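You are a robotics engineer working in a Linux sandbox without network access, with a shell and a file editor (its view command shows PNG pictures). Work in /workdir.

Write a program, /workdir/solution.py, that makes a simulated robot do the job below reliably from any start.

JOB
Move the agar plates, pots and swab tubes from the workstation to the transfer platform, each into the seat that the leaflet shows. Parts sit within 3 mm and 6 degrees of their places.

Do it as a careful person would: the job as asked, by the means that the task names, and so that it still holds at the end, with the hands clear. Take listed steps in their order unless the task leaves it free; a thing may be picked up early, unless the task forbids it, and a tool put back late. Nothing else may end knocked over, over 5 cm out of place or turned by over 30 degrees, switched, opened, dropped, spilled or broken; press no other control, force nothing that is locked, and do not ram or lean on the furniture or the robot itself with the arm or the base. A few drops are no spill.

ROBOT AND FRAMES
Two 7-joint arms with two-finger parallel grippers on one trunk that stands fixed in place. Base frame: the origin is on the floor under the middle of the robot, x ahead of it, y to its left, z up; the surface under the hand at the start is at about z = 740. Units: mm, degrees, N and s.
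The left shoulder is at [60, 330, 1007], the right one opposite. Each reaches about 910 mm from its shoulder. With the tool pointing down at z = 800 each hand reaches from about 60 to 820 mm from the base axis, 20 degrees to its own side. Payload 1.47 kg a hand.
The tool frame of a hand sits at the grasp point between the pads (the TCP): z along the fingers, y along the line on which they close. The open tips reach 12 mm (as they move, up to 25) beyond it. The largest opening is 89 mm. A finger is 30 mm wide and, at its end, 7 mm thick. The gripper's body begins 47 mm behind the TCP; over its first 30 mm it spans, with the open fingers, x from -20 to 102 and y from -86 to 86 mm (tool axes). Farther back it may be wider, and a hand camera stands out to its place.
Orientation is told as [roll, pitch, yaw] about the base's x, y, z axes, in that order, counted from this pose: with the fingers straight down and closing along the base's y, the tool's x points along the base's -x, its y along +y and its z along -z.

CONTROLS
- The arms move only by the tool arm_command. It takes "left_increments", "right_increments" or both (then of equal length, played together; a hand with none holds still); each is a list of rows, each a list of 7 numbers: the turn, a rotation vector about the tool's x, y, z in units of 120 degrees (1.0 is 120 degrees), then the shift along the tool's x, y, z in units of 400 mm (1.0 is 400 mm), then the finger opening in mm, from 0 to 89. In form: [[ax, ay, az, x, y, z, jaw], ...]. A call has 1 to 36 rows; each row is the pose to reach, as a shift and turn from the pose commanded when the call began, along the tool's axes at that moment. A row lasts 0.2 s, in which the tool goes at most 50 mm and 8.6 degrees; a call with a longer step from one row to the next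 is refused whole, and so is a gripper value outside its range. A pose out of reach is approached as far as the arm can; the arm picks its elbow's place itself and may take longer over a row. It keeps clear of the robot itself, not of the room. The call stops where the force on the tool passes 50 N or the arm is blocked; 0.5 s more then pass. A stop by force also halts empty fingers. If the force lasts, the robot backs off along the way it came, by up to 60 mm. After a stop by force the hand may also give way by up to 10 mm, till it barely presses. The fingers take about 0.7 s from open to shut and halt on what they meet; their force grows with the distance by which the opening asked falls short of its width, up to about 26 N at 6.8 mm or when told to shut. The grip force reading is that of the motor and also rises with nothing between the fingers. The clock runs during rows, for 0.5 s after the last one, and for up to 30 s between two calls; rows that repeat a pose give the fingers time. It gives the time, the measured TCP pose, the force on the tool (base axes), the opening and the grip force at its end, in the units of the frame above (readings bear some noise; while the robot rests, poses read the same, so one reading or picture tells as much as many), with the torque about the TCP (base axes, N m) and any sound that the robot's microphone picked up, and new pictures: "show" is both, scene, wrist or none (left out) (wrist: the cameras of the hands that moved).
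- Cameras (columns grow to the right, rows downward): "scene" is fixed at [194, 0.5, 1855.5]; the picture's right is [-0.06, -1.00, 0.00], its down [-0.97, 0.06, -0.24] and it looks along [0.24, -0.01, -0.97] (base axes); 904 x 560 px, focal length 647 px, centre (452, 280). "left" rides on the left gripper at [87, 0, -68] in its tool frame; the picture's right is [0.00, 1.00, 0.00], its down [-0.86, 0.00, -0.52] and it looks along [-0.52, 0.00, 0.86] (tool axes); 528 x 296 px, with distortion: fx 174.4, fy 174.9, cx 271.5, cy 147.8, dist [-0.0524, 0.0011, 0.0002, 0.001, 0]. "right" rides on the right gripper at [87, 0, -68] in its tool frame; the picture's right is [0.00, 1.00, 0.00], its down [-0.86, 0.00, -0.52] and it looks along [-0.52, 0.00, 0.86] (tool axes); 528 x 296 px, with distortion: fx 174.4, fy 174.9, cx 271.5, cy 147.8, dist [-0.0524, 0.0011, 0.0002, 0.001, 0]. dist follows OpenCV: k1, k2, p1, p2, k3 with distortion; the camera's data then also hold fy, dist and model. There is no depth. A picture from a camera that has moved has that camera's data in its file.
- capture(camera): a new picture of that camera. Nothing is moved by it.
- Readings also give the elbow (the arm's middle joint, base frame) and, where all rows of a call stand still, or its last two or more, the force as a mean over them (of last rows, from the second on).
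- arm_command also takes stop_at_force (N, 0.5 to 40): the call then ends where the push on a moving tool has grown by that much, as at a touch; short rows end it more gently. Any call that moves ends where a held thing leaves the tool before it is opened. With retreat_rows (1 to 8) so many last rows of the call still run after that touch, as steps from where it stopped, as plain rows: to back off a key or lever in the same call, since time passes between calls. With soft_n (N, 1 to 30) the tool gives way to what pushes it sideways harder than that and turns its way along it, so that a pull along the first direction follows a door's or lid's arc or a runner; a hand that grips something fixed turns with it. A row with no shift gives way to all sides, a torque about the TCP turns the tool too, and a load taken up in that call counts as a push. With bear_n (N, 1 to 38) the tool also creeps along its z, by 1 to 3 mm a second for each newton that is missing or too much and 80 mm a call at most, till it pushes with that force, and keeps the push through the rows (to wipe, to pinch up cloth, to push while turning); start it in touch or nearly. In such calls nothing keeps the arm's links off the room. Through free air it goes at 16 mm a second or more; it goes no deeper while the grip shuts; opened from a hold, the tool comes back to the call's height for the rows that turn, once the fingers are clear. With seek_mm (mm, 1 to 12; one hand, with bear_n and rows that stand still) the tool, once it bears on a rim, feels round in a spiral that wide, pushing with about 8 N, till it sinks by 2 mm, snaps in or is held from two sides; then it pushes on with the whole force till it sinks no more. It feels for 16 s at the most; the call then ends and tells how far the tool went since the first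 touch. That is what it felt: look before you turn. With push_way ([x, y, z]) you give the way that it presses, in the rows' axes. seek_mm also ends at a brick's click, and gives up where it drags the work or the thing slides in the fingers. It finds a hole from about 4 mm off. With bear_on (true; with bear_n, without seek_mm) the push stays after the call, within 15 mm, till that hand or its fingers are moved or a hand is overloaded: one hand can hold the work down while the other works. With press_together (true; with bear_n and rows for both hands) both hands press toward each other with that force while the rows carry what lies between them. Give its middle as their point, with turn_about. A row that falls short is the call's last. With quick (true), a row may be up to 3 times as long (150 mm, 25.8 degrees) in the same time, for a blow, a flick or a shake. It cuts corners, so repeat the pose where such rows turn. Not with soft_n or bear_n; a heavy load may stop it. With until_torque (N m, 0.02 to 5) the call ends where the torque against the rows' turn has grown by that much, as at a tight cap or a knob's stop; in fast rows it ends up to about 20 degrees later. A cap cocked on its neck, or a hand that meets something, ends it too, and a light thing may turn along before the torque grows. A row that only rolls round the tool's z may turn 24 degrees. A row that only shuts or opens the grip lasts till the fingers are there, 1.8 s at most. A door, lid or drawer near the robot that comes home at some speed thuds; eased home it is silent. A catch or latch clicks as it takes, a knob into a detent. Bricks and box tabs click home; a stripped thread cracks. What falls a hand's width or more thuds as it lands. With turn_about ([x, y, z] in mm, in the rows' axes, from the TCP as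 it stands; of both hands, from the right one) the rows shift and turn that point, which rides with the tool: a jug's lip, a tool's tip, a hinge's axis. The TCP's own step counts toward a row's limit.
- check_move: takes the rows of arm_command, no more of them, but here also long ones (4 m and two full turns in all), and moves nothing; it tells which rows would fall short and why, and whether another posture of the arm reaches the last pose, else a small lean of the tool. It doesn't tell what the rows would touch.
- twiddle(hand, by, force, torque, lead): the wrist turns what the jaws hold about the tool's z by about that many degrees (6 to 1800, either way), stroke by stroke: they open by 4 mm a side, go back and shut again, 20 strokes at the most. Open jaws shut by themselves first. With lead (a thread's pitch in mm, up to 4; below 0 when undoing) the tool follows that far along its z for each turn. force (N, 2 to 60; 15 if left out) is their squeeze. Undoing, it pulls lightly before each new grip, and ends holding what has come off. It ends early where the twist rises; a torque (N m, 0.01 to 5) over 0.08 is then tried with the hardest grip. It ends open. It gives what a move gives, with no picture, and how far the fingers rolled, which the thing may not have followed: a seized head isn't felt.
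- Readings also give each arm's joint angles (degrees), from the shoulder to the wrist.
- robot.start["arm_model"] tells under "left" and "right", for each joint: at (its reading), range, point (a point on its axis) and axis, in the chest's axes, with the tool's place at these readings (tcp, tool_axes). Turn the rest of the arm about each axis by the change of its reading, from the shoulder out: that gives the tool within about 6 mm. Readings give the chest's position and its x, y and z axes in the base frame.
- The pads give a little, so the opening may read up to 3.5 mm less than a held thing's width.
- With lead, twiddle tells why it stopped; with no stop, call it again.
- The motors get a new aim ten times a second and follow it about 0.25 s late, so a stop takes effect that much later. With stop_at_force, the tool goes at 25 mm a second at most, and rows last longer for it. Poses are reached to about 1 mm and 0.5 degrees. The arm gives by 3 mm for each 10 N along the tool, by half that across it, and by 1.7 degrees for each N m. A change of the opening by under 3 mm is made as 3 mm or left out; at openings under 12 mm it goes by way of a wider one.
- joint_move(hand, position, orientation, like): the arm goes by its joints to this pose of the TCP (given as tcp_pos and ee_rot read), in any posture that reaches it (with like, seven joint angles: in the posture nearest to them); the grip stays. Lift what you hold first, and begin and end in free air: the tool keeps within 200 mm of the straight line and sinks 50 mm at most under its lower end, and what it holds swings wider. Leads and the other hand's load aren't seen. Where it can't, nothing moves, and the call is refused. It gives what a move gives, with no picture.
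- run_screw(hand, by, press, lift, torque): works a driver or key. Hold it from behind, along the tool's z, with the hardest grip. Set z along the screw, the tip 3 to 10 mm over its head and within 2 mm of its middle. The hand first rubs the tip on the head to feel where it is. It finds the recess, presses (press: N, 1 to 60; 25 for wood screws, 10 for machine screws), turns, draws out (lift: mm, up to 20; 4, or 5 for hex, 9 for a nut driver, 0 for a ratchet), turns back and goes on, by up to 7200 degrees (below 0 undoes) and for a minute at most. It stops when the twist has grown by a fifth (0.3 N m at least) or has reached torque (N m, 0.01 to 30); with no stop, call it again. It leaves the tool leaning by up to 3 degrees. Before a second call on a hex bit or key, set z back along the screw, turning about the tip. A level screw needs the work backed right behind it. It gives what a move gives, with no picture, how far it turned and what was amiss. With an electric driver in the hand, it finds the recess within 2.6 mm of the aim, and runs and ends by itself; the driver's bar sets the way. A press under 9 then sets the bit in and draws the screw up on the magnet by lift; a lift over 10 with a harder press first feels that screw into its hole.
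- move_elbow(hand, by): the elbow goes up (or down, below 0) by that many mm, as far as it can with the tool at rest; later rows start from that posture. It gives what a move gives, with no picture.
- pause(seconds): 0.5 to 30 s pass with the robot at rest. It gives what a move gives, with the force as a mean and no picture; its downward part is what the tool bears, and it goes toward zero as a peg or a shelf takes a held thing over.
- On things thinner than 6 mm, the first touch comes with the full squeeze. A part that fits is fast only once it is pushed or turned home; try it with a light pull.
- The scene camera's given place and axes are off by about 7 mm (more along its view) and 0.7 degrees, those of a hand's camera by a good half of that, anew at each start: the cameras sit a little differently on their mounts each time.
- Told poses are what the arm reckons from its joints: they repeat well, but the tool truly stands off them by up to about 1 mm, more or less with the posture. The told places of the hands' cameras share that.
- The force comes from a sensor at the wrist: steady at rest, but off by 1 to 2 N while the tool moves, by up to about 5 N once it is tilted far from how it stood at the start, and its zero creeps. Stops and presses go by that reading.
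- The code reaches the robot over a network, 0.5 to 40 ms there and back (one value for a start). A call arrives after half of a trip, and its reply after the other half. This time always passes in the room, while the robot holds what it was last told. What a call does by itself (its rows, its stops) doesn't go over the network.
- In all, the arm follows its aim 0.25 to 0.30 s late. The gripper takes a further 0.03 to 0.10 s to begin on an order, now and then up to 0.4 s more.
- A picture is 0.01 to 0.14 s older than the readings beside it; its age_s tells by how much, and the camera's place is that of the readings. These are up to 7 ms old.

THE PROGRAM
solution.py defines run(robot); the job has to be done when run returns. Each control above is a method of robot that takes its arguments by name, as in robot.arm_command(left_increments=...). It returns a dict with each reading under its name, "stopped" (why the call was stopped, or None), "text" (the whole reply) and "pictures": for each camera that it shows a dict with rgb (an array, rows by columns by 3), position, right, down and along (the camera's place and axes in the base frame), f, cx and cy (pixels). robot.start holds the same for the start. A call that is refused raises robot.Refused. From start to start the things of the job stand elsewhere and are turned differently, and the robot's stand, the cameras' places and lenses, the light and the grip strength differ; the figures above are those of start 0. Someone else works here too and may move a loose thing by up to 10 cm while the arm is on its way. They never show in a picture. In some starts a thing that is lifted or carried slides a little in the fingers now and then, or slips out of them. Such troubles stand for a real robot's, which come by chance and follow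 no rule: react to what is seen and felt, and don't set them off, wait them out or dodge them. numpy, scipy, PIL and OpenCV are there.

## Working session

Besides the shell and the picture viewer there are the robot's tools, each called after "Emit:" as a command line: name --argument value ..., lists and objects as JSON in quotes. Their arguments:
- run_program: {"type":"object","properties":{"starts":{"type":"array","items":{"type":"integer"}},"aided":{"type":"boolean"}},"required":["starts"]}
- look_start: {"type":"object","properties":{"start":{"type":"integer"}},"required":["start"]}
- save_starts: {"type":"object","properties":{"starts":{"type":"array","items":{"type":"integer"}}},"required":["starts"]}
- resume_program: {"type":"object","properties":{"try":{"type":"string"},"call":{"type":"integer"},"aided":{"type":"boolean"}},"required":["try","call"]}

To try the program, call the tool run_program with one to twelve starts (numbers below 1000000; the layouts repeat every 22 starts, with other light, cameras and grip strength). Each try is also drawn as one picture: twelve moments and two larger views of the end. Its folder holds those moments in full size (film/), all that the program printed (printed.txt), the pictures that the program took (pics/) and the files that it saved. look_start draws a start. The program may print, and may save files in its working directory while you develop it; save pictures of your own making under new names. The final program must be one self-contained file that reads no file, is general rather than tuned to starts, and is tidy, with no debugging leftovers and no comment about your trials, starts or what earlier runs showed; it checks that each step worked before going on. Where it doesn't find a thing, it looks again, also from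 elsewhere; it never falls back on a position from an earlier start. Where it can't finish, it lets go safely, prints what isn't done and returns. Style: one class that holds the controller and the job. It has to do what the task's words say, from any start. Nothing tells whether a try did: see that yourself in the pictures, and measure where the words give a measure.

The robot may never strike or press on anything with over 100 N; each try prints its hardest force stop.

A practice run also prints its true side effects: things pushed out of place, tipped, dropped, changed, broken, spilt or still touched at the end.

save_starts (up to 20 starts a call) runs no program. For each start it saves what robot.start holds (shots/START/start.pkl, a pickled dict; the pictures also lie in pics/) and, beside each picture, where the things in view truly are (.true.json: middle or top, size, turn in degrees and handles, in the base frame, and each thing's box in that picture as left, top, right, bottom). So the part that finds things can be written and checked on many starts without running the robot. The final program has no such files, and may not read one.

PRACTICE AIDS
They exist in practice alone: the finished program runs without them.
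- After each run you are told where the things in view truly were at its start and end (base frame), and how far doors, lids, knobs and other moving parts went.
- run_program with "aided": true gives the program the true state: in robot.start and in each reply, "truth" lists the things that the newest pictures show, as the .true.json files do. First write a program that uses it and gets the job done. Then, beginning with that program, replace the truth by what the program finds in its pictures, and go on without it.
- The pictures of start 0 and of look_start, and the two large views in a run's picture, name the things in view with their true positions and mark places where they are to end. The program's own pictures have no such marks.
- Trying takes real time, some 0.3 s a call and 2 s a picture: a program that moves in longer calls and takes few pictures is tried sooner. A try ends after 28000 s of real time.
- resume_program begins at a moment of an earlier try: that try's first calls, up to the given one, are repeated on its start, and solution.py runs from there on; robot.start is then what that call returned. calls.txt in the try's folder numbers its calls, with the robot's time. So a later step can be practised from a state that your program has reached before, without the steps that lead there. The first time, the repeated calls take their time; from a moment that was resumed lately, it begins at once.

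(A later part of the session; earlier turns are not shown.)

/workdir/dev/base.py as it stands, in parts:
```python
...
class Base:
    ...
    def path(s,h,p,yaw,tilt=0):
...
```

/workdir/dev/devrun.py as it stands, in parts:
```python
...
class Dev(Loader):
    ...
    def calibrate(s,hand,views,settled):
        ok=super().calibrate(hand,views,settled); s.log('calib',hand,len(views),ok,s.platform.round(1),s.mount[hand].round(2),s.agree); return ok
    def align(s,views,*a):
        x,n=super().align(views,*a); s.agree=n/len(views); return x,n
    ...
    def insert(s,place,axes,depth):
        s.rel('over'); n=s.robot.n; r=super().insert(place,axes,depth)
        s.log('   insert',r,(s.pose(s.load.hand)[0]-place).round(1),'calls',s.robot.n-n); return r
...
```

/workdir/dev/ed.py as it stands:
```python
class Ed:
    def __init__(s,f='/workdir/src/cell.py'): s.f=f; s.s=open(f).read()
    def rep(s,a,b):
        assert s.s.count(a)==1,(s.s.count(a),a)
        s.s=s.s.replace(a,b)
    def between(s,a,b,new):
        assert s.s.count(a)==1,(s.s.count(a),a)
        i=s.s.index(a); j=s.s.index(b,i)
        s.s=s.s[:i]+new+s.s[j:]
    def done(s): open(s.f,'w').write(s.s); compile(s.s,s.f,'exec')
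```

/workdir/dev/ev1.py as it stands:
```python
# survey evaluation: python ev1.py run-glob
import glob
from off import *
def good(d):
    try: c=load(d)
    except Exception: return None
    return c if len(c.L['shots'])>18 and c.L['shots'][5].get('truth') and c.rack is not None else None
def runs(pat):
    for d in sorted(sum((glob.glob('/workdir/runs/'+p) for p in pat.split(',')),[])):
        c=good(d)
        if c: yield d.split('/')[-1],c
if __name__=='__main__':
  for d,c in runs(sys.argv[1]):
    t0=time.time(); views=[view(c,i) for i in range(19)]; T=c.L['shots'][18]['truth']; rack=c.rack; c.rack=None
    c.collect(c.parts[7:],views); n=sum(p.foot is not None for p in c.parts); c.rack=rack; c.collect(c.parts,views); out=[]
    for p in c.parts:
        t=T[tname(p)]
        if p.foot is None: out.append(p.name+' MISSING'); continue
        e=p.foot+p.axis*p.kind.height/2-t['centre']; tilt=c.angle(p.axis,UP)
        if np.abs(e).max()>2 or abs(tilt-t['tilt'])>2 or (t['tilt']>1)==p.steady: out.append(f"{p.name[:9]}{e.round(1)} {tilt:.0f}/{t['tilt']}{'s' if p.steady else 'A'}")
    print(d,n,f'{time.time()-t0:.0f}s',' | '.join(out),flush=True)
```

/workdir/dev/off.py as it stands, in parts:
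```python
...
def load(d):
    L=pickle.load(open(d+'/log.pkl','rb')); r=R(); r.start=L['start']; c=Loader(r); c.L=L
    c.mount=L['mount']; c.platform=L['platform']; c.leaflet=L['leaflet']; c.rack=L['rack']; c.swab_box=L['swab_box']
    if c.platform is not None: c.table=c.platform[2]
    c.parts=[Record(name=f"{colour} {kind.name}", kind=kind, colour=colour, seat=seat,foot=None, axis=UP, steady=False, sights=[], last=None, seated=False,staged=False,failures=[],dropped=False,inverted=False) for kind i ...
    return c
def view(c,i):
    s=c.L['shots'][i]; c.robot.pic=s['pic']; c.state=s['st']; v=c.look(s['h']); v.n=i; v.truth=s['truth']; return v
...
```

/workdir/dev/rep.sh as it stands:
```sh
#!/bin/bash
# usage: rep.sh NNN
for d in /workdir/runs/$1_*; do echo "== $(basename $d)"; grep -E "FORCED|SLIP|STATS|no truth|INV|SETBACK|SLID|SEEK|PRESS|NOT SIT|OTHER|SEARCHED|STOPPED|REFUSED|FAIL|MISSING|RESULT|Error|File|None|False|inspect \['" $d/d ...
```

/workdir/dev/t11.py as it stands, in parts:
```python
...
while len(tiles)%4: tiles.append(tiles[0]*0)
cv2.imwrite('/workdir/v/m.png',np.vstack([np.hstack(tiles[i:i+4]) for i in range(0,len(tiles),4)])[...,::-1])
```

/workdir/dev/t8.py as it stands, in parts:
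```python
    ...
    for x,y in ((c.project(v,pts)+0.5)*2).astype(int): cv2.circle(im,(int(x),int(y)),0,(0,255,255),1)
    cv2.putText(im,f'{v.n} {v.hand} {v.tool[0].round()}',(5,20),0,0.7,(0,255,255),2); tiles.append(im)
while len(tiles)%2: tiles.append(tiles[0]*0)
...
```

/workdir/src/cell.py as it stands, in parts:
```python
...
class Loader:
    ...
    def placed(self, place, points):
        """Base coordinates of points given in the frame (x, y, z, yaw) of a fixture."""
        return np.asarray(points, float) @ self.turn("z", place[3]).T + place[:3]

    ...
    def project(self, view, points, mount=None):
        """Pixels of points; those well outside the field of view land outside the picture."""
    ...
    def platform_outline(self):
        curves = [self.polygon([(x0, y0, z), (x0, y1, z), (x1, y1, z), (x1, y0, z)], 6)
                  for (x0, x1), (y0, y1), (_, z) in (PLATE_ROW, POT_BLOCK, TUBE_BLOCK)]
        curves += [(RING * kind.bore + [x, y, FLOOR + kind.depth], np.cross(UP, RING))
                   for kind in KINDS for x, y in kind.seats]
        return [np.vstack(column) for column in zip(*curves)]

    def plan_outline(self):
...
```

Emit:
run_program --starts '[58,59,60,61,62,63,64,65,45,46,48,50]' --aided true

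```text
start 58: the program ran to its end; ended at 97 s after 63 calls; force stops 0; side effects: none; picture: runs/020_start58/film.png
truly, at the start (base frame, mm): brown agar plate middle [550.0, 141.0, 754.0], turned 11.0 degrees; red agar plate middle [736.0, 49.0, 751.0], turned 161.0 degrees; yellow agar plate middle [757.0, 303.0, 754.0], turned -89.0 degrees; purple agar plate middle [393.0, 253.0, 748.0], turned 128.0 degrees; green-capped pot middle [625.0, 232.0, 781.0], turned -137.0 degrees; orange-capped pot middle [828.0, 191.0, 775.0], turned 31.0 degrees; blue-capped pot middle [517.0, 386.0, 775.0], turned 118.0 degrees; pink-capped swab tube middle [729.0, 105.0, 788.0], turned -90.0 degrees; black-capped swab tube middle [729.0, 195.0, 788.0], turned -90.0 degrees; green-capped swab tube middle [729.0, 150.0, 788.0], turned -90.0 degrees
truly, at the end (base frame, mm): brown agar plate middle [550.0, 141.0, 754.0], turned 11.0 degrees; red agar plate middle [736.0, 49.0, 751.0], turned 161.0 degrees; yellow agar plate middle [757.0, 303.0, 754.0], turned -89.0 degrees; purple agar plate middle [393.0, 253.0, 748.0], turned 128.0 degrees; green-capped pot middle [625.0, 232.0, 781.0], turned -137.0 degrees; orange-capped pot middle [828.0, 191.0, 775.0], turned 31.0 degrees; blue-capped pot middle [517.0, 386.0, 775.0], turned 118.0 degrees; pink-capped swab tube middle [729.0, 105.0, 788.0], turned -90.0 degrees; black-capped swab tube middle [729.0, 195.0, 788.0], turned -90.0 degrees; green-capped swab tube middle [729.0, 150.0, 788.0], turned -90.0 degrees
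Stopped: the left camera could not measure the platform.
Not done: not in their seats are purple agar plate, yellow agar plate, red agar plate, brown agar plate, blue pot, orange pot, green pot, green swab tube, black swab tube, pink swab tube.

start 59: the program ran to its end; ended at 459 s after 271 calls; force stops 0; side effects: none; picture: runs/020_start59/film.png
truly, at the start (base frame, mm): brown agar plate middle [494.0, -16.0, 754.0], turned -109.0 degrees; red agar plate middle [612.0, 93.0, 754.0], turned -81.0 degrees; yellow agar plate middle [341.0, -52.0, 748.0], turned -77.0 degrees; purple agar plate middle [335.0, 59.0, 748.0], turned 5.0 degrees; green-capped pot middle [880.0, 140.0, 775.0], turned 40.0 degrees; orange-capped pot middle [721.0, -146.0, 775.0], turned 80.0 degrees; blue-capped pot middle [691.0, 230.0, 781.0], turned 155.0 degrees; pink-capped swab tube middle [729.0, 5.0, 788.0], turned -90.0 degrees; black-capped swab tube middle [729.0, 95.0, 788.0], turned -90.0 degrees; green-capped swab tube middle [729.0, 50.0, 788.0], turned -90.0 degrees
truly, at the end (base frame, mm): brown agar plate middle [557.0, -118.0, 800.0], turned -119.0 degrees; red agar plate middle [557.0, -196.0, 800.0], turned -101.0 degrees; yellow agar plate middle [557.0, -274.0, 800.0], turned -118.0 degrees; purple agar plate middle [556.0, -351.0, 800.0], turned -75.0 degrees; green-capped pot middle [644.0, -109.0, 827.0], turned -120.0 degrees; orange-capped pot middle [644.0, -171.0, 827.0], turned 80.0 degrees; blue-capped pot middle [643.0, -234.0, 827.0], turned 5.0 degrees; pink-capped swab tube middle [644.0, -289.0, 834.0], turned -120.0 degrees; black-capped swab tube middle [644.0, -329.0, 834.0], turned -120.0 degrees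; green-capped swab tube middle [645.0, -370.0, 834.0], turned -120.0 degrees
Done: all parts are in their seats.

start 60: the program ran to its end; ended at 599 s after 347 calls; force stops 0; side effects: none; picture: runs/020_start60/film.png
truly, at the start (base frame, mm): brown agar plate middle [546.0, 100.0, 754.0], turned 102.0 degrees; red agar plate middle [537.0, 220.0, 754.0], turned -87.0 degrees; yellow agar plate middle [326.0, 88.0, 748.0], turned -16.0 degrees; purple agar plate middle [638.0, 207.0, 754.0], turned 71.0 degrees; green-capped pot middle [644.0, 97.0, 781.0], turned 76.0 degrees; orange-capped pot middle [699.0, -24.0, 775.0], turned -168.0 degrees; blue-capped pot middle [646.0, 352.0, 775.0], turned 73.0 degrees; pink-capped swab tube middle [729.0, 55.0, 788.0], turned -90.0 degrees; black-capped swab tube middle [729.0, 145.0, 788.0], turned -90.0 degrees; green-capped swab tube middle [729.0, 100.0, 788.0], turned -90.0 degrees
truly, at the end (base frame, mm): brown agar plate middle [556.0, -68.0, 800.0], turned -135.0 degrees; red agar plate middle [557.0, -145.0, 800.0], turned -107.0 degrees; yellow agar plate middle [557.0, -223.0, 800.0], turned -56.0 degrees; purple agar plate middle [558.0, -302.0, 800.0], turned 148.0 degrees; green-capped pot middle [643.0, -58.0, 827.0], turned 86.0 degrees; orange-capped pot middle [644.0, -121.0, 827.0], turned -155.0 degrees; blue-capped pot middle [644.0, -184.0, 827.0], turned -4.0 degrees; pink-capped swab tube middle [644.0, -240.0, 834.0], turned -108.0 degrees; black-capped swab tube middle [644.0, -279.0, 834.0], turned 120.0 degrees; green-capped swab tube middle [644.0, -319.0, 834.0], turned -110.0 degrees
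Done: all parts are in their seats.

start 61: the program ran to its end; ended at 647 s after 348 calls; force stops 0; side effects: none; picture: runs/020_start61/film.png
truly, at the start (base frame, mm): brown agar plate middle [494.0, 157.0, 754.0], turned -116.0 degrees; red agar plate middle [782.0, 315.0, 748.0], turned -44.0 degrees; yellow agar plate middle [444.0, 294.0, 748.0], turned -58.0 degrees; purple agar plate middle [377.0, -106.0, 748.0], turned -28.0 degrees; green-capped pot middle [630.0, 136.0, 781.0], turned 136.0 degrees; orange-capped pot middle [796.0, -1.0, 775.0], turned -139.0 degrees; blue-capped pot middle [635.0, 30.0, 781.0], turned -125.0 degrees; pink-capped swab tube middle [729.0, 5.0, 788.0], turned -90.0 degrees; black-capped swab tube middle [729.0, 95.0, 788.0], turned -90.0 degrees; green-capped swab tube middle [729.0, 50.0, 788.0], turned -90.0 degrees
truly, at the end (base frame, mm): brown agar plate middle [557.0, -117.0, 800.0], turned -136.0 degrees; red agar plate middle [558.0, -195.0, 800.0], turned 149.0 degrees; yellow agar plate middle [558.0, -273.0, 800.0], turned 117.0 degrees; purple agar plate middle [558.0, -351.0, 800.0], turned -68.0 degrees; green-capped pot middle [644.0, -108.0, 827.0], turned 146.0 degrees; orange-capped pot middle [644.0, -172.0, 827.0], turned 107.0 degrees; blue-capped pot middle [644.0, -234.0, 827.0], turned -155.0 degrees; pink-capped swab tube middle [644.0, -290.0, 834.0], turned -121.0 degrees; black-capped swab tube middle [644.0, -329.0, 834.0], turned -122.0 degrees; green-capped swab tube middle [644.0, -369.0, 834.0], turned -120.0 degrees
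Done: all parts are in their seats.

start 62: the program ran to its end; ended at 728 s after 412 calls; force stops 0; side effects: none; picture: runs/020_start62/film.png
truly, at the start (base frame, mm): brown agar plate middle [646.0, 150.0, 754.0], turned 22.0 degrees; red agar plate middle [360.0, 233.0, 748.0], turned -118.0 degrees; yellow agar plate middle [527.0, 137.0, 754.0], turned 99.0 degrees; purple agar plate middle [738.0, 329.0, 754.0], turned -35.0 degrees; green-capped pot middle [596.0, 50.0, 779.0], turned -36.0 degrees; orange-capped pot middle [904.0, 202.0, 775.0], turned 40.0 degrees; blue-capped pot middle [423.0, 38.0, 775.0], turned 131.0 degrees; pink-capped swab tube middle [729.0, 105.0, 788.0], turned -90.0 degrees; black-capped swab tube middle [729.0, 195.0, 788.0], turned -90.0 degrees; green-capped swab tube middle [729.0, 150.0, 788.0], turned -90.0 degrees
truly, at the end (base frame, mm): brown agar plate middle [557.0, -17.0, 800.0], turned 11.0 degrees; red agar plate middle [557.0, -95.0, 800.0], turned -139.0 degrees; yellow agar plate middle [556.0, -173.0, 800.0], turned 73.0 degrees; purple agar plate middle [557.0, -252.0, 800.0], turned -16.0 degrees; green-capped pot middle [644.0, -9.0, 827.0], turned 144.0 degrees; orange-capped pot middle [645.0, -71.0, 827.0], turned 138.0 degrees; blue-capped pot middle [644.0, -134.0, 827.0], turned 101.0 degrees; pink-capped swab tube middle [644.0, -190.0, 834.0], turned -112.0 degrees; black-capped swab tube middle [644.0, -230.0, 834.0], turned 128.0 degrees; green-capped swab tube middle [645.0, -270.0, 834.0], turned 140.0 degrees
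Done: all parts are in their seats.

start 63: the program ran to its end; ended at 552 s after 320 calls; force stops 0; side effects: none; picture: runs/020_start63/film.png
truly, at the start (base frame, mm): brown agar plate middle [651.0, 162.0, 754.0], turned 95.0 degrees; red agar plate middle [321.0, 69.0, 748.0], turned -130.0 degrees; yellow agar plate middle [549.0, 404.0, 748.0], turned -116.0 degrees; purple agar plate middle [525.0, 264.0, 754.0], turned -27.0 degrees; green-capped pot middle [913.0, 166.0, 775.0], turned 34.0 degrees; orange-capped pot middle [788.0, 416.0, 775.0], turned -118.0 degrees; blue-capped pot middle [404.0, 278.0, 775.0], turned -156.0 degrees; pink-capped swab tube middle [729.0, 105.0, 788.0], turned -90.0 degrees; black-capped swab tube middle [729.0, 195.0, 788.0], turned -90.0 degrees; green-capped swab tube middle [729.0, 150.0, 788.0], turned -90.0 degrees
truly, at the end (base frame, mm): brown agar plate middle [556.0, -18.0, 800.0], turned 85.0 degrees; red agar plate middle [556.0, -96.0, 800.0], turned -160.0 degrees; yellow agar plate middle [556.0, -173.0, 800.0], turned 153.0 degrees; purple agar plate middle [557.0, -251.0, 800.0], turned -67.0 degrees; green-capped pot middle [643.0, -9.0, 827.0], turned 95.0 degrees; orange-capped pot middle [643.0, -72.0, 827.0], turned 132.0 degrees; blue-capped pot middle [643.0, -134.0, 827.0], turned -106.0 degrees; pink-capped swab tube middle [644.0, -189.0, 834.0], turned -110.0 degrees; black-capped swab tube middle [643.0, -230.0, 834.0], turned 120.0 degrees; green-capped swab tube middle [644.0, -270.0, 834.0], turned 140.0 degrees
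Done: all parts are in their seats.

start 64: the program ran to its end; ended at 468 s after 266 calls; force stops 0; side effects: none; picture: runs/020_start64/film.png
truly, at the start (base frame, mm): brown agar plate middle [325.0, -86.0, 748.0], turned 85.0 degrees; red agar plate middle [543.0, 45.0, 754.0], turned 81.0 degrees; yellow agar plate middle [876.0, 147.0, 748.0], turned -8.0 degrees; purple agar plate middle [711.0, 249.0, 753.0], turned -11.0 degrees; green-capped pot middle [717.0, -192.0, 775.0], turned -141.0 degrees; orange-capped pot middle [535.0, 119.0, 781.0], turned -9.0 degrees; blue-capped pot middle [417.0, 130.0, 775.0], turned -167.0 degrees; pink-capped swab tube middle [729.0, 5.0, 788.0], turned -90.0 degrees; black-capped swab tube middle [729.0, 95.0, 788.0], turned -90.0 degrees; green-capped swab tube middle [729.0, 50.0, 788.0], turned -90.0 degrees
truly, at the end (base frame, mm): brown agar plate middle [557.0, -117.0, 800.0], turned 65.0 degrees; red agar plate middle [556.0, -196.0, 800.0], turned 61.0 degrees; yellow agar plate middle [557.0, -273.0, 800.0], turned -177.0 degrees; purple agar plate middle [557.0, -351.0, 800.0], turned -112.0 degrees; green-capped pot middle [644.0, -109.0, 827.0], turned 149.0 degrees; orange-capped pot middle [644.0, -171.0, 827.0], turned -38.0 degrees; blue-capped pot middle [643.0, -235.0, 827.0], turned 142.0 degrees; pink-capped swab tube middle [644.0, -289.0, 834.0], turned -120.0 degrees; black-capped swab tube middle [644.0, -329.0, 834.0], turned -120.0 degrees; green-capped swab tube middle [644.0, -369.0, 834.0], turned -120.0 degrees
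Done: all parts are in their seats.

start 65: the program ran to its end; ended at 67 s after 41 calls; force stops 0; side effects: none; picture: runs/020_start65/film.png
truly, at the start (base frame, mm): brown agar plate middle [665.0, 187.0, 754.0], turned -149.0 degrees; red agar plate middle [661.0, 100.0, 754.0], turned -81.0 degrees; yellow agar plate middle [490.0, 262.0, 751.0], turned 12.0 degrees; purple agar plate middle [652.0, 11.0, 754.0], turned -159.0 degrees; green-capped pot middle [452.0, 62.0, 775.0], turned 108.0 degrees; orange-capped pot middle [910.0, 97.0, 775.0], turned -46.0 degrees; blue-capped pot middle [734.0, 301.0, 775.0], turned 141.0 degrees; pink-capped swab tube middle [729.0, 5.0, 788.0], turned -90.0 degrees; black-capped swab tube middle [729.0, 95.0, 788.0], turned -90.0 degrees; green-capped swab tube middle [729.0, 50.0, 788.0], turned -90.0 degrees
truly, at the end (base frame, mm): brown agar plate middle [665.0, 187.0, 754.0], turned -149.0 degrees; red agar plate middle [661.0, 100.0, 754.0], turned -81.0 degrees; yellow agar plate middle [490.0, 262.0, 751.0], turned 12.0 degrees; purple agar plate middle [652.0, 11.0, 754.0], turned -159.0 degrees; green-capped pot middle [452.0, 62.0, 775.0], turned 108.0 degrees; orange-capped pot middle [910.0, 97.0, 775.0], turned -46.0 degrees; blue-capped pot middle [734.0, 301.0, 775.0], turned 141.0 degrees; pink-capped swab tube middle [729.0, 5.0, 788.0], turned -90.0 degrees; black-capped swab tube middle [729.0, 95.0, 788.0], turned -90.0 degrees; green-capped swab tube middle [729.0, 50.0, 788.0], turned -90.0 degrees
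Stopped: the leaflet could not be read.
Not done: not in their seats are all parts.

start 45: the program ran to its end; ended at 693 s after 405 calls; force stops 0; side effects: none; picture: runs/020_start45/film.png
truly, at the start (base frame, mm): brown agar plate middle [620.0, 232.0, 754.0], turned 111.0 degrees; red agar plate middle [548.0, -39.0, 753.0], turned -133.0 degrees; yellow agar plate middle [782.0, 204.0, 752.0], turned -84.0 degrees; purple agar plate middle [612.0, 101.0, 754.0], turned 167.0 degrees; green-capped pot middle [716.0, -187.0, 775.0], turned -29.0 degrees; orange-capped pot middle [755.0, 312.0, 775.0], turned 71.0 degrees; blue-capped pot middle [524.0, 59.0, 781.0], turned -104.0 degrees; pink-capped swab tube middle [729.0, 5.0, 788.0], turned -90.0 degrees; black-capped swab tube middle [729.0, 95.0, 788.0], turned -90.0 degrees; green-capped swab tube middle [729.0, 50.0, 788.0], turned -90.0 degrees
truly, at the end (base frame, mm): brown agar plate middle [556.0, -118.0, 800.0], turned -159.0 degrees; red agar plate middle [557.0, -195.0, 800.0], turned -72.0 degrees; yellow agar plate middle [557.0, -273.0, 800.0], turned 86.0 degrees; purple agar plate middle [558.0, -351.0, 800.0], turned 77.0 degrees; green-capped pot middle [644.0, -109.0, 827.0], turned -82.0 degrees; orange-capped pot middle [645.0, -172.0, 827.0], turned -171.0 degrees; blue-capped pot middle [644.0, -235.0, 827.0], turned -134.0 degrees; pink-capped swab tube middle [645.0, -289.0, 834.0], turned -120.0 degrees; black-capped swab tube middle [645.0, -329.0, 834.0], turned -120.0 degrees; green-capped swab tube middle [645.0, -370.0, 834.0], turned -123.0 degrees
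Done: all parts are in their seats.

start 46: the program ran to its end; ended at 695 s after 398 calls; force stops 0; side effects: none; picture: runs/020_start46/film.png
truly, at the start (base frame, mm): brown agar plate middle [565.0, 96.0, 754.0], turned -26.0 degrees; red agar plate middle [821.0, 243.0, 748.0], turned -118.0 degrees; yellow agar plate middle [566.0, 254.0, 754.0], turned 31.0 degrees; purple agar plate middle [687.0, 274.0, 754.0], turned -95.0 degrees; green-capped pot middle [440.0, 281.0, 759.0], turned 96.0 degrees; orange-capped pot middle [412.0, 89.0, 775.0], turned -18.0 degrees; blue-capped pot middle [564.0, 395.0, 775.0], turned -145.0 degrees; pink-capped swab tube middle [729.0, 105.0, 788.0], turned -90.0 degrees; black-capped swab tube middle [729.0, 195.0, 788.0], turned -90.0 degrees; green-capped swab tube middle [729.0, 150.0, 788.0], turned -90.0 degrees
truly, at the end (base frame, mm): brown agar plate middle [557.0, -17.0, 800.0], turned -26.0 degrees; red agar plate middle [556.0, -95.0, 800.0], turned 161.0 degrees; yellow agar plate middle [557.0, -173.0, 800.0], turned 11.0 degrees; purple agar plate middle [557.0, -251.0, 800.0], turned 177.0 degrees; green-capped pot middle [643.0, -8.0, 827.0], turned 108.0 degrees; orange-capped pot middle [644.0, -71.0, 827.0], turned -38.0 degrees; blue-capped pot middle [643.0, -135.0, 827.0], turned 125.0 degrees; pink-capped swab tube middle [644.0, -189.0, 834.0], turned -110.0 degrees; black-capped swab tube middle [644.0, -230.0, 834.0], turned 165.0 degrees; green-capped swab tube middle [644.0, -269.0, 834.0], turned 128.0 degrees
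Done: all parts are in their seats.

start 48: the program ran to its end; ended at 547 s after 314 calls; force stops 0; side effects: none; picture: runs/020_start48/film.png
truly, at the start (base frame, mm): brown agar plate middle [551.0, 331.0, 748.0], turned -13.0 degrees; red agar plate middle [846.0, 122.0, 748.0], turned 0.0 degrees; yellow agar plate middle [460.0, 255.0, 751.0], turned 64.0 degrees; purple agar plate middle [588.0, 153.0, 754.0], turned -32.0 degrees; green-capped pot middle [651.0, -45.0, 779.0], turned -14.0 degrees; orange-capped pot middle [534.0, -11.0, 781.0], turned 112.0 degrees; blue-capped pot middle [780.0, 300.0, 775.0], turned -59.0 degrees; pink-capped swab tube middle [729.0, 5.0, 788.0], turned -90.0 degrees; black-capped swab tube middle [729.0, 95.0, 788.0], turned -90.0 degrees; green-capped swab tube middle [729.0, 50.0, 788.0], turned -90.0 degrees
truly, at the end (base frame, mm): brown agar plate middle [556.0, -117.0, 800.0], turned -73.0 degrees; red agar plate middle [557.0, -195.0, 800.0], turned 141.0 degrees; yellow agar plate middle [557.0, -274.0, 800.0], turned -92.0 degrees; purple agar plate middle [557.0, -351.0, 800.0], turned -72.0 degrees; green-capped pot middle [643.0, -110.0, 827.0], turned 170.0 degrees; orange-capped pot middle [643.0, -172.0, 827.0], turned 92.0 degrees; blue-capped pot middle [644.0, -234.0, 827.0], turned -138.0 degrees; pink-capped swab tube middle [644.0, -289.0, 834.0], turned -120.0 degrees; black-capped swab tube middle [644.0, -329.0, 834.0], turned -120.0 degrees; green-capped swab tube middle [644.0, -369.0, 834.0], turned -120.0 degrees
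Done: all parts are in their seats.

start 50: the program ran to its end; ended at 528 s after 303 calls; force stops 0; side effects: none; picture: runs/020_start50/film.png
truly, at the start (base frame, mm): brown agar plate middle [684.0, -24.0, 754.0], turned -174.0 degrees; red agar plate middle [410.0, 12.0, 748.0], turned 86.0 degrees; yellow agar plate middle [603.0, 116.0, 748.0], turned 62.0 degrees; purple agar plate middle [750.0, 103.0, 748.0], turned 171.0 degrees; green-capped pot middle [923.0, -182.0, 775.0], turned -100.0 degrees; orange-capped pot middle [876.0, -85.0, 775.0], turned -24.0 degrees; blue-capped pot middle [641.0, -118.0, 781.0], turned 50.0 degrees; pink-capped swab tube middle [729.0, -195.0, 788.0], turned -90.0 degrees; black-capped swab tube middle [729.0, -105.0, 788.0], turned -90.0 degrees; green-capped swab tube middle [729.0, -150.0, 788.0], turned -90.0 degrees
truly, at the end (base frame, mm): brown agar plate middle [556.0, -318.0, 800.0], turned 169.0 degrees; red agar plate middle [556.0, -396.0, 800.0], turned 36.0 degrees; yellow agar plate middle [557.0, -474.0, 800.0], turned -31.0 degrees; purple agar plate middle [556.0, -552.0, 800.0], turned 1.0 degrees; green-capped pot middle [643.0, -309.0, 827.0], turned 150.0 degrees; orange-capped pot middle [643.0, -372.0, 827.0], turned -165.0 degrees; blue-capped pot middle [643.0, -435.0, 827.0], turned 22.0 degrees; pink-capped swab tube middle [645.0, -490.0, 834.0], turned -120.0 degrees; black-capped swab tube middle [645.0, -529.0, 834.0], turned -120.0 degrees; green-capped swab tube middle [644.0, -570.0, 834.0], turned -130.0 degrees
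Done: all parts are in their seats.
```

```bash
cd /workdir; dev/rep.sh 020 150 14 | grep -v RESULT; head -8 runs/020_start58/dev.txt | cut -c1-170;  head -12 runs/020_start65/dev.txt | cut -c1-170
```

```text
== 020_start45
[130 238s] STOPPED arm_command stopped in row 12 (right hand): the held thing left the tool; the commanded pose is now the measured one
[130 240s] SLIP red agar plate from [549. -44. 772.] at [380. -91. 799.] t 8.6 stopped in row 1
[130 240s] SETBACK the red agar plate slipped out of the fingers
[150 269s]   SEARCHED 34 red agar plate: err [ 0.5 -0.9 -0.2] tilt 0/0 steady n5 [381.0, -92.0, 748.0]
[230 402s] STOPPED arm_command stopped in row 1 (right hand): the held thing left the tool; the commanded pose is now the measured one
[230 402s] SLIP orange pot from [380. -91. 817.] at [ 472. -142.  901.] t 3.7 stopped in row 1
[230 402s] SETBACK the orange pot slipped out of the fingers
[272 468s]   SEARCHED 60 orange pot: err [-0.6  0.6 -0.2] tilt 86/86 steady n5 [246.0, -82.0, 759.0]
[313 535s] STOPPED arm_command stopped in row 3 (right hand): the held thing left the tool; the commanded pose is now the measured one
[313 538s] SLIP green pot from [ 716. -187.  816.] at [ 716. -188.  970.] t 3.3 stopped in row 3
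[313 538s] SETBACK the green pot slipped out of the fingers
[331 561s]   SEARCHED 73 green pot: err [ 0.3 -0.8  0.3] tilt 0/0 steady n5 [723.0, -170.0, 775.0]
[361 619s]    PRESS
== 020_start46
[71 138s]    over rel(tool) [-0.3 -0.1  7.4] tilt 1 SLID
[193 342s]    over rel(tool) [1.4 1.3 3.1] tilt 2 SLID
[194 345s]    PRESS
[229 403s]    over rel(tool) [ 0.6 -0.9  1.6] tilt 88 SLID
[251 439s]    over rel(tool) [ 1.6 -0.   3.2] tilt 7 SLID
[286 497s] STOPPED arm_command stopped in row 12 (right hand): the held thing left the tool; the commanded pose is now the measured one
[286 500s] SLIP green swab tube from [722. 147. 833.] at [ 430. -241.  937.] t 8.8 stopped in row 1
[286 500s] SETBACK the green swab tube slipped out of the fingers
[307 531s]   SEARCHED 61 green swab tube: err [ 1.  -0.5 -0.1] tilt 89/89 steady n5 [407.0, -191.0, 747.0]
[339 588s] STOPPED arm_command stopped in row 7 (right hand): the held thing left the tool; the commanded pose is now the measured one
[339 590s] SLIP black swab tube from [723. 189. 832.] at [ 386. -134.  936.] t 8.0 stopped in row 7
[339 590s] SETBACK the black swab tube slipped out of the fingers
[355 617s]   SEARCHED 70 black swab tube: err [0.7 0.1 0.9] tilt 89/87 steady n4 [200.0, -209.0, 746.0]
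[386 675s]    PRESS
== 020_start48
[314 547s] STATS swivel 39 elbow -167 jm 14
== 020_start50
[79 158s]    over rel(tool) [ 2.5 -0.7  0.2] tilt 0 SLID
[92 179s] STOPPED arm_command stopped in row 3 (right hand): the held thing left the tool; the commanded pose is now the measured one
[92 180s] SLIP yellow agar plate from [602. 116. 768.] at [602. 116. 803.] t 1.6 stopped in row 3
[92 180s] SETBACK the yellow agar plate slipped out of the fingers
[111 212s]   SEARCHED 28 yellow agar plate: err [-0.7  0.6 -0.8] tilt 0/0 steady n5 [605.0, 115.0, 748.0]
[126 242s]    over rel(tool) [ 1.2 -1.3  7. ] tilt 1 SLID
[128 244s]    PRESS
[160 293s]    over rel(tool) [ 1.3 -0.9  4.4] tilt 0 SLID
[162 295s]    PRESS
[170 307s]   sight 41 blue pot: MISSING
[170 307s] SETBACK the blue pot is not where it was
[187 332s]   SEARCHED 46 blue pot: err [-1.3  0.6 -0.3] tilt 0/0 steady n5 [565.0, -60.0, 781.0]
[218 387s]    over rel(tool) [-0.7 -0.3  1.4] tilt 3 SLID
[219 390s]    PRESS
== 020_start58
[46 72s] calib left 5 False [ 556.2 -133.6  739.3    0.4] [0. 0. 0. 0. 0. 0.] 234.6
[59 89s] calib left 5 False [ 556.2 -133.6  739.3    0.4] [0. 0. 0. 0. 0. 0.] 319.4
[63 97s] STATS swivel 26 elbow -294 jm 8
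== 020_start59
[46 70s] calib left 5 False [ 556.4 -234.5  739.9    0.1] [0. 0. 0. 0. 0. 0.] 278.0
[271 459s] STATS swivel 43 elbow -157 jm 19
== 020_start60
[46 70s] calib left 5 False [ 557.1 -184.3  739.3    0.3] [0. 0. 0. 0. 0. 0.] 288.8
[94 167s]    PRESS
[143 242s] STOPPED arm_command stopped in row 6 (right hand): the held thing left the tool; the commanded pose is now the measured one
[143 244s] SLIP brown agar plate from [546. 100. 773.] at [556. -68. 861.] t 6.4 stopped in row 6
[143 244s] SETBACK the brown agar plate slipped out of the fingers
[162 270s]   SEARCHED 40 brown agar plate: err [ 0.6  0.8 -0.7] tilt 0/180 steady INV n5 [475.0, -128.0, 748.0]
[167 284s]   sight 41 brown agar plate: err [ 2.   1.9 -0.7] tilt 0/180 steady INV n5
[170 289s]   sight 42 brown agar plate: err [ 2.7  1.9 -0.7] tilt 0/180 steady INV n5
[203 343s]   SEARCHED 47 brown agar plate: err [ 0.1  0.7 -0.7] tilt 0/0 steady n5 [351.0, -64.0, 748.0]
[336 561s]    SEEK
[347 599s] STATS swivel 104 elbow -263 jm 29
== 020_start61
[113 205s] STOPPED arm_command stopped in row 7 (left hand): the held thing left the tool; the commanded pose is now the measured one
[113 207s] SLIP red agar plate from [782. 316. 769.] at [357.   3. 824.] t 6.7 stopped in row 7
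[113 207s] SETBACK the red agar plate slipped out of the fingers
[131 232s]   SEARCHED 31 red agar plate: err [ 1.1 -0.3 -0.1] tilt 0/0 steady n5 [417.0, 58.0, 748.0]
[143 255s] STOPPED arm_command stopped in row 6 (right hand): the held thing left the tool; the commanded pose is now the measured one
[143 256s] SLIP red agar plate from [417.  59. 768.] at [522. -93. 849.] t 4.3 stopped in row 6
[143 256s] SETBACK the red agar plate slipped out of the fingers
[169 298s]   SEARCHED 39 red agar plate: err [-0.4  1.  -0.1] tilt 0/180 steady INV n5 [401.0, -83.0, 748.0]
[172 302s]   sight 40 red agar plate: err [-1.2  1.6 -0.1] tilt 0/180 steady INV n5
[174 306s]   sight 41 red agar plate: err [-1.1  1.5 -0.1] tilt 0/180 steady INV n5
[204 358s]   SEARCHED 46 red agar plate: err [ 1.2 -0.2 -0.1] tilt 0/0 steady n5 [385.0, 26.0, 748.0]
[265 459s]    SEEK
[318 564s]    SEEK
[336 608s]    SEEK
== 020_start62
[78 143s] STOPPED arm_command stopped in row 10 (left hand): the held thing left the tool; the commanded pose is now the measured one
[78 145s] SLIP purple agar plate from [737. 328. 771.] at [380. -91. 802.] t 9.2 stopped in row 1
[78 145s] SETBACK the purple agar plate slipped out of the fingers
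[101 186s]   SEARCHED 25 purple agar plate: err [-0.2 -0.1 -0.5] tilt 0/180 steady INV n5 [369.0, 11.0, 748.0]
[107 198s] STOPPED arm_command stopped in row 1 (right hand): the arm was blocked (forearm on something outside); the commanded pose is now the measur
[107 200s] REACH FAIL right [ 49. 455. 852.   0.  62. 111.] [ 23. 369. 977.   1.  37. 175.] [ 48. -48. -27. 165. -51.  30.  43.] the right hand was he
[107 200s] SETBACK the right hand was held up
[109 202s] STOPPED arm_command stopped in row 3 (right hand): the arm was blocked (forearm on something outside); the commanded pose is now the measur
[109 204s] REACH FAIL right [ 49. 455. 852.   0.  62. 111.] [ 23. 369. 976.   1.  38. 175.] [ 48. -48. -28. 165. -52.  30.  43.] the right hand was he
[109 204s] SETBACK the right hand was held up
[117 223s]   sight 26 purple agar plate: err [ 1.3 -0.6 -0.5] tilt 0/180 steady INV n5
[119 227s]   sight 27 purple agar plate: err [ 1.  -0.6 -0.5] tilt 0/180 steady INV n5
[127 241s] STOPPED arm_command stopped in row 5 (left hand): the held thing left the tool; the commanded pose is now the measured one
[127 243s] SLIP purple agar plate from [366.  -3. 767.] at [348. -79. 824.] t 11.7 stopped in row 5
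== 020_start63
[171 294s]    SEEK
[320 552s] STATS swivel 70 elbow -260 jm 32
== 020_start64
[266 468s] STATS swivel 37 elbow -191 jm 14
== 020_start65
[22 33s] plan 6 None
[27 42s] plan 7 None
[32 52s] plan 8 None
[38 62s] plan 9 None
[41 67s] STATS swivel 22 elbow -146 jm 3
[1 2s cpu0]    straighten left [-41. -32.  27. 122.  14.  87. 162.] [ -6. -27.   2. 122.   1.  85. 175.] t 1.5 [0. 0. 0.] 
[16 24s cpu0]    straighten right [ 39.  14. -20. 104.   6.  62. 136.] [ 22.  13.  -1. 104.   0.  62. 139.] t 1.2 [0. 0. 0.] 
[17 24s cpu1] calib right 5 True [ 556.2 -133.6  739.3    0.4] [ 3.35  3.91  3.28 -0.11 -0.02 -0.31] 440.8
[21 36s cpu2]    straighten right [ -7.  56.  22.  50. -19.  77. -82.] [  3.  54.   1.  52.  -1.  74. -89.] t 2.0 [-1.  0. -1.] 
[22 36s cpu2] plan 6 ['purple', 'yellow', 'red', 'brown', 'blue', 'orange', 'green', 'green', 'black', 'pink']
[30 50s cpu2]    straighten right [ 41. -34. -26. 142. -15.  69. 104.] [  9. -30.   1. 143.   1.  67.  89.] t 1.4 [-0. -0. -0.] 
[38 62s cpu2]    straighten left [ 33.  35.  18.  74. -17.  68.  54.] [46. 34.  0. 74. -6. 67. 49.] t 1.1 [0. 0. 0.] 
[43 70s cpu2]    straighten left [ 25.  42.  20.  66. -14.  74. -83.] [ 37.  40.  -1.  67.   0.  73. -90.] t 1.1 [-0.  1.  0.] 
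[8 12s cpu0]    straighten right [ 20.  12. -19. 111.   4.  58. -93.] [  6.  11.  -4. 111.   1.  58. -90.] t 1.2 [-0.  0. -0.] 
[17 22s cpu2] calib right 5 True [ 556.9 -234.4  739.9    0.2] [ 3.07  4.97 -4.67 -0.27  0.36  0.03] 424.2
[20 30s cpu2]    straighten right [-15.  36.  22.  77. -13.  70.  -8.] [  0.  34.   0.  77.  -0.  69. -16.] t 1.2 [ 0. -0.  0.] 
[22 33s cpu2] plan 6 None
[27 42s cpu2] plan 7 None
[32 52s cpu2] plan 8 None
[37 62s cpu3]    straighten right [  9.  55. -20.  50.  17.  78. 123.] [ -1.  54.   1.  50.  -1.  77. 130.] t 1.2 [0. 0. 0.] 
[38 62s cpu3] plan 9 None
[41 67s cpu3] RESULT 
[41 67s cpu3] STATS swivel 22 elbow -146 jm 3
```

```bash
cd /workdir/dev; cat > t9.py <<'EOF'
from ev1 import *
for r in sys.argv[1:]:
    c=load('/workdir/runs/'+r); sh=c.L['shots']
    for hand in HANDS:
        idx=[i for i,s in enumerate(sh[:25]) if s['h']==hand][(hand=='right'):][:5]
        c.mount[hand]=np.zeros(6); views=[view(c,i) for i in idx]
        prior=np.r_[c.platform,np.zeros(6)]; spread=np.r_[[0]*4,6,6,8,.7,.7,.7]; ol=c.platform_outline()
        x,n=c.align(views,ol,prior,prior,spread,(9,6,4,3,2,2)); pts=c.placed(x,ol[0]); out=[]
        for v in views:
            shown=c.shown(v,c.project(v,pts)).sum()
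            _,a=c.align([v],ol,x,x,np.r_[[0]*4,[1e-4]*6],(2,)); y,b=c.align([v],ol,x,x,np.r_[[0]*4,[0]*3,2,2,2],(3,2,2))
            out.append(f"{v.n}:{a/shown:.2f}>{b/shown:.2f} {(y-x)[7:].round(2)} age{sh[v.n]['pic'].get('age_s')}")
        print(r,hand,x[4:].round(1),'\n   ','\n    '.join(out))
EOF
python t9.py 020_start58 020_start59 020_start60; grep -E "straighten|calib" ../runs/020_start58/dev.txt | cut -c1-170
```

```text
020_start58 right [ 3.3  3.9  3.3 -0.1 -0.  -0.3] 
    1:0.91>0.91 [ 0.02  0.01 -0.02] age0.094
    2:0.87>0.89 [-0.   -0.05  0.03] age0.082
    3:0.85>0.86 [ 0.04 -0.    0.08] age0.084
    4:0.84>0.84 [ 0.    0.08 -0.08] age0.081
    5:0.87>0.91 [-0.06 -0.03  0.  ] age0.081
020_start58 left [ 3.3 -1.   8.8 -0.5 -0.5 -0.2] 
    9:0.53>0.70 [ 0.19 -0.17 -0.08] age0.101
    10:0.45>0.56 [-0.36  0.01 -0.37] age0.083
    11:0.42>0.66 [-0.38 -0.07 -0.  ] age0.085
    12:0.41>0.50 [ 0.04  0.33 -0.16] age0.1
    13:0.52>0.65 [0.13 0.18 0.12] age0.082
020_start59 right [-2.   2.5 -4.4  0.1  0.  -0. ] 
    1:0.91>0.91 [ 0.02  0.01 -0.05] age0.043
    2:0.91>0.91 [-0.   -0.01  0.07] age0.053
    3:0.89>0.88 [ 0.01 -0.02  0.07] age0.043
    4:0.85>0.85 [ 0.03  0.03 -0.06] age0.033
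    5:0.89>0.90 [-0.01 -0.   -0.02] age0.04
020_start59 left [-0.7 -0.6  3.6  0.4 -0.2  0.5] 
    9:0.62>0.81 [-0.15 -0.13 -0.64] age0.037
    10:0.65>0.85 [-0.54  0.07 -0.47] age0.053
    11:0.49>0.86 [-0.15  0.44 -0.36] age0.04
    12:0.49>0.80 [ 0.48  0.07 -0.37] age0.03
    13:0.64>0.76 [ 0.24 -0.12 -0.42] age0.047
020_start60 right [ -0.4   3.4 -10.9  -0.    0.4  -0.2] 
    1:0.87>0.90 [-0.06  0.05 -0.03] age0.12
    2:0.91>0.93 [-0.02 -0.06  0.01] age0.095
    3:0.87>0.89 [ 0.05 -0.07  0.05] age0.119
    4:0.90>0.89 [0.02 0.06 0.02] age0.12
    5:0.91>0.91 [ 0.06  0.02 -0.09] age0.099
020_start60 left [ 0.4  2.4 13.7  0.1  0.2  0.4] 
    9:0.65>0.87 [-0.12 -0.19 -0.54] age0.107
    10:0.66>0.85 [-0.31  0.05 -0.22] age0.112
    11:0.50>0.78 [-0.09  0.34 -0.19] age0.115
    12:0.49>0.70 [ 0.34 -0.   -0.27] age0.116
    13:0.65>0.76 [ 0.22 -0.04 -0.36] age0.097
[1 2s cpu0]    straighten left [-41. -32.  27. 122.  14.  87. 162.] [ -6. -27.   2. 122.   1.  85. 175.] t 1.5 [0. 0. 0.] 
[16 24s cpu0]    straighten right [ 39.  14. -20. 104.   6.  62. 136.] [ 22.  13.  -1. 104.   0.  62. 139.] t 1.2 [0. 0. 0.] 
[17 24s cpu1] calib right 5 True [ 556.2 -133.6  739.3    0.4] [ 3.35  3.91  3.28 -0.11 -0.02 -0.31] 440.8
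[21 36s cpu2]    straighten right [ -7.  56.  22.  50. -19.  77. -82.] [  3.  54.   1.  52.  -1.  74. -89.] t 2.0 [-1.  0. -1.] 
[30 50s cpu2]    straighten right [ 41. -34. -26. 142. -15.  69. 104.] [  9. -30.   1. 143.   1.  67.  89.] t 1.4 [-0. -0. -0.] 
[38 62s cpu2]    straighten left [ 33.  35.  18.  74. -17.  68.  54.] [46. 34.  0. 74. -6. 67. 49.] t 1.1 [0. 0. 0.] 
[43 70s cpu2]    straighten left [ 25.  42.  20.  66. -14.  74. -83.] [ 37.  40.  -1.  67.   0.  73. -90.] t 1.1 [-0.  1.  0.] 
[46 72s cpu3] calib left 5 False [ 556.2 -133.6  739.3    0.4] [0. 0. 0. 0. 0. 0.] 234.6
[56 86s cpu3]    straighten left [ 56.  40. -18.  62.  12.  81.  84.] [46. 39. -1. 62.  0. 80. 90.] t 1.2 [-0. -0. -0.] 
[59 89s cpu4] calib left 5 False [ 556.2 -133.6  739.3    0.4] [0. 0. 0. 0. 0. 0.] 319.4
[61 94s cpu4]    straighten left [ 34.  -8. -19. 118.  -3.  69. 117.] [ 14.  -8.   0. 118.   0.  69. 115.] t 1.2 [ 0. -0.  0.] 
```

```bash
cd /workdir/dev; cat > /tmp/e.py <<'EOF'
import sys; sys.path.insert(0,'/workdir/dev')
from ed import Ed
e=Ed()
e.rep('''        """Fit the hand camera's mount on the platform, and the platform too unless it is settled."""''','''        """Fit the hand camera's mount and the platform's place. Tells whether the views agree.

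        A settled place is kept; it only gives way by as much as the two arms may disagree.
        """''')
e.rep("spread = np.r_[[0] * 4 if settled else [40, 40, 0.7, 10], 6, 6, 8, 0.7, 0.7, 0.7]","spread = np.r_[[2, 2, 0.7, 0.3] if settled else [40, 40, 0.7, 10], 6, 6, 8, 0.7, 0.7, 0.7]")
e.rep('''        self.platform, self.table, self.mount[hand] = x[:4], x[2], x[4:]
''','''        self.mount[hand] = x[4:]
        if not settled:
            self.platform, self.table = x[:4], x[2]
''')
e.rep("if agreeing < max(0.6 * shown, 400):","if agreeing < max(0.55 * shown, 400):")
e.done()
EOF
python /tmp/e.py; cat > t9.py <<'EOF'
from ev1 import *
import glob,pickle
class C(Loader):
    def align(s,views,ol,*a):
        x,n=super().align(views,ol,*a); s.last=max(s.last,(n/sum(s.shown(v,s.project(v,s.placed(x,ol[0]))).sum() for v in views),tuple(x))); return x,n
for d in sorted(sum((glob.glob('/workdir/runs/'+p) for p in sys.argv[1].split(',')),[])):
    c=load(d); c.__class__=C; c.last=(0,); sh=c.L['shots']; old=c.mount['left'].copy(); c.mount['left']=np.zeros(6)
    idx=[i for i,s in enumerate(sh[:20]) if s['h']=='left'][:5]
    if not idx: continue
    b=c.calibrate('left',[view(c,i) for i in idx],True)
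    print(d.split('/')[-1],b,'%.2f'%c.last[0],(np.array(c.last[1][:4])-c.platform).round(1),c.mount['left'].round(1),old.round(1))
    if b: c.L['mount']=c.mount; pickle.dump(c.L,open(d+'/log.pkl','wb'))
EOF
python t9.py '019*,020*,012*'
```

```text
012_start1 True 0.86 [-1.2 -0.7  0.1  0. ] [ 2.9  1.1 -2.3  0.1 -0.1  0.1] [ 2.4  1.2 -3.   0.1  0.1 -0.2]
012_start2 True 0.90 [-0.7 -0.3  0.2 -0.1] [-1.1 -0.5 -0.6 -0.1 -0.1  0.2] [-0.8 -0.2 -1.  -0.  -0.1  0. ]
012_start4 True 0.88 [-0.  -1.6 -0.1 -0.1] [-1.6  3.1 -7.5  0.  -0.5  0.1] [-1.9  2.7 -6.6 -0.  -0.3 -0.2]
012_start6 True 0.85 [ 1.3  0.1 -0.1 -0. ] [ 0.  -1.5  0.1  0.1  0.2 -0.2] [ 0.6 -1.8  0.8 -0.   0.1  0. ]
019_start44 True 0.84 [-0.9  1.  -0.7  0. ] [ 3.7  2.9 -5.3 -0.1  0.2  0.3] [ 3.5  3.9 -7.2 -0.   0.3  0.3]
019_start47 True 0.82 [ 1.2 -0.3  0.1 -0. ] [-0.5  0.7  2.6  0.3  0.  -0. ] [ 0.2  0.2  3.9  0.3 -0.1  0.1]
019_start49 True 0.84 [ 0.4 -0.7  0.2 -0.4] [ 1.8  2.5  3.4  0.1 -0.3 -0.1] [ 0.9  1.9  4.5  0.  -0.  -0.4]
019_start51 True 0.76 [-0.2  0.2  0.3 -0.2] [-2.  -1.7 -2.4  0.5 -0.3 -0.2] [-2.1 -2.  -2.3  0.5 -0.2 -0.4]
019_start52 True 0.91 [-1.1 -0.8  0.  -0.1] [ 2.6 -2.1 -7.5  0.2 -0.2 -0.1] [ 2.5 -1.5 -8.2  0.3 -0.1 -0.5]
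019_start53 True 0.89 [ 0.8 -0.6  0.2  0.1] [-0.6  1.8 -3.9 -0.1  0.1  0.3] [-0.1  0.9 -2.8 -0.2 -0.   0.3]
019_start54 True 0.88 [-0.5  0.1 -0.2 -0.3] [ 2.9  3.1 -4.1 -0.1 -0.4  0. ] [ 2.5  3.3 -4.5 -0.1 -0.3 -0.2]
019_start55 True 0.85 [ 0.  -0.2 -0.1 -0.1] [-0.2 -2.7 -1.7  0.1 -0.4  0.4] [-0.3 -2.7 -1.7  0.1 -0.4  0.3]
019_start56 True 0.88 [0.9 0.4 0.2 0.1] [ 0.5  2.1 -7.8  0.3  0.1 -0.1] [ 0.7  1.9 -7.2  0.3 -0.1  0.2]
019_start57 True 0.84 [-0.8  0.1  0.3  0. ] [ 0.4  2.3  3.4 -0.1  0.1  0. ] [ 0.4  2.6  3.  -0.   0.1 -0. ]
020_start45 True 0.82 [ 0.2 -0.5  0.4  0. ] [ 2.8 -0.6  8.   0.4 -0.1 -0.1] [ 2.8 -1.1  8.7  0.3 -0.  -0.2]
020_start46 True 0.84 [ 0.5 -0.3 -0.   0.2] [ 2.2 -1.4 11.3  0.1  0.2 -0.6] [ 2.2 -1.6 11.9  0.   0.1 -0.4]
020_start48 True 0.90 [ 1.  -0.1 -0.2  0.1] [ -1.5   2.4 -11.6  -0.1   0.1   0.2] [ -1.1   2.3 -11.   -0.1  -0.    0.4]
020_start50 True 0.82 [ 1.  -0.8 -0.  -0.3] [ 4.3 -1.3  0.9 -0.4  0.3 -0.1] [ 4.4 -1.8  2.1 -0.5  0.3 -0.1]
020_start58 True 0.87 [ 1.6 -1.6  0.5 -0. ] [ 2.2  0.5  5.8 -0.3 -0.3 -0.1] [0. 0. 0. 0. 0. 0.]
020_start59 True 0.87 [ 1.8  0.8  0.3 -0. ] [-1.3 -0.4  2.6  0.4  0.   0. ] [-0.2 -1.5  3.4  0.2 -0.2  0.4]
020_start60 True 0.79 [1.3 0.9 0.5 0.2] [ 0.1  2.4 12.6  0.   0.4 -0.1] [ 0.3  1.1 13.9 -0.2  0.2  0.4]
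020_start61 True 0.85 [ 1.1 -0.8  0.  -0. ] [-1.3 -0.2 -1.5  0.1  0.1  0.5] [-1.7 -0.7 -0.1 -0.   0.2  0.5]
020_start62 True 0.90 [-0.4 -1.   0.1 -0.2] [ 1.3 -0.9 -2.3 -0.   0.3 -0. ] [ 1.4 -1.  -2.2 -0.   0.4 -0.3]
020_start63 True 0.89 [ 0.8  0.7 -0.3 -0.1] [ 2.2 -1.8 -5.8 -0.6  0.3 -0.9] [ 1.8 -1.8 -5.6 -0.6  0.3 -0.7]
020_start64 True 0.85 [-0.3 -0.3 -0.7 -0.2] [0.4 0.6 0.7 0.  0.1 0.2] [0.  0.9 0.1 0.  0.2 0. ]
```

```bash
cd /workdir/dev; cat > t13.py <<'EOF'
from ev1 import *
c=load('/workdir/runs/'+sys.argv[1]); idx=eval(sys.argv[2]); print(c.leaflet,c.platform)
views=[view(c,i) for i in idx]; tiles=[]
pts=c.placed(c.leaflet,c.plan_outline()[0])
for v in views:
    im=np.clip(v.image*150,0,255).astype(np.uint8); im=cv2.resize(im,None,fx=2,fy=2,interpolation=cv2.INTER_LINEAR)
    for x,y in ((c.project(v,pts)+0.5)*2).astype(int): cv2.circle(im,(int(x),int(y)),0,(255,0,0),1)
    cv2.putText(im,f'{v.n} {v.hand} {v.tool[0].round()}',(5,20),0,0.7,(0,255,255),2); tiles.append(im)
while len(tiles)%2: tiles.append(tiles[0]*0)
cv2.imwrite('/workdir/v/m.png',np.vstack([np.hstack(tiles[i:i+2]) for i in range(0,len(tiles),2)])[...,::-1])
EOF
python t13.py 020_start65 "range(6,10)"
```

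```text
[ 782.25709729 -200.19225575  740.38140446    1.2505491 ] [ 556.91725173 -234.40512093  739.88025243    0.21172198]
```

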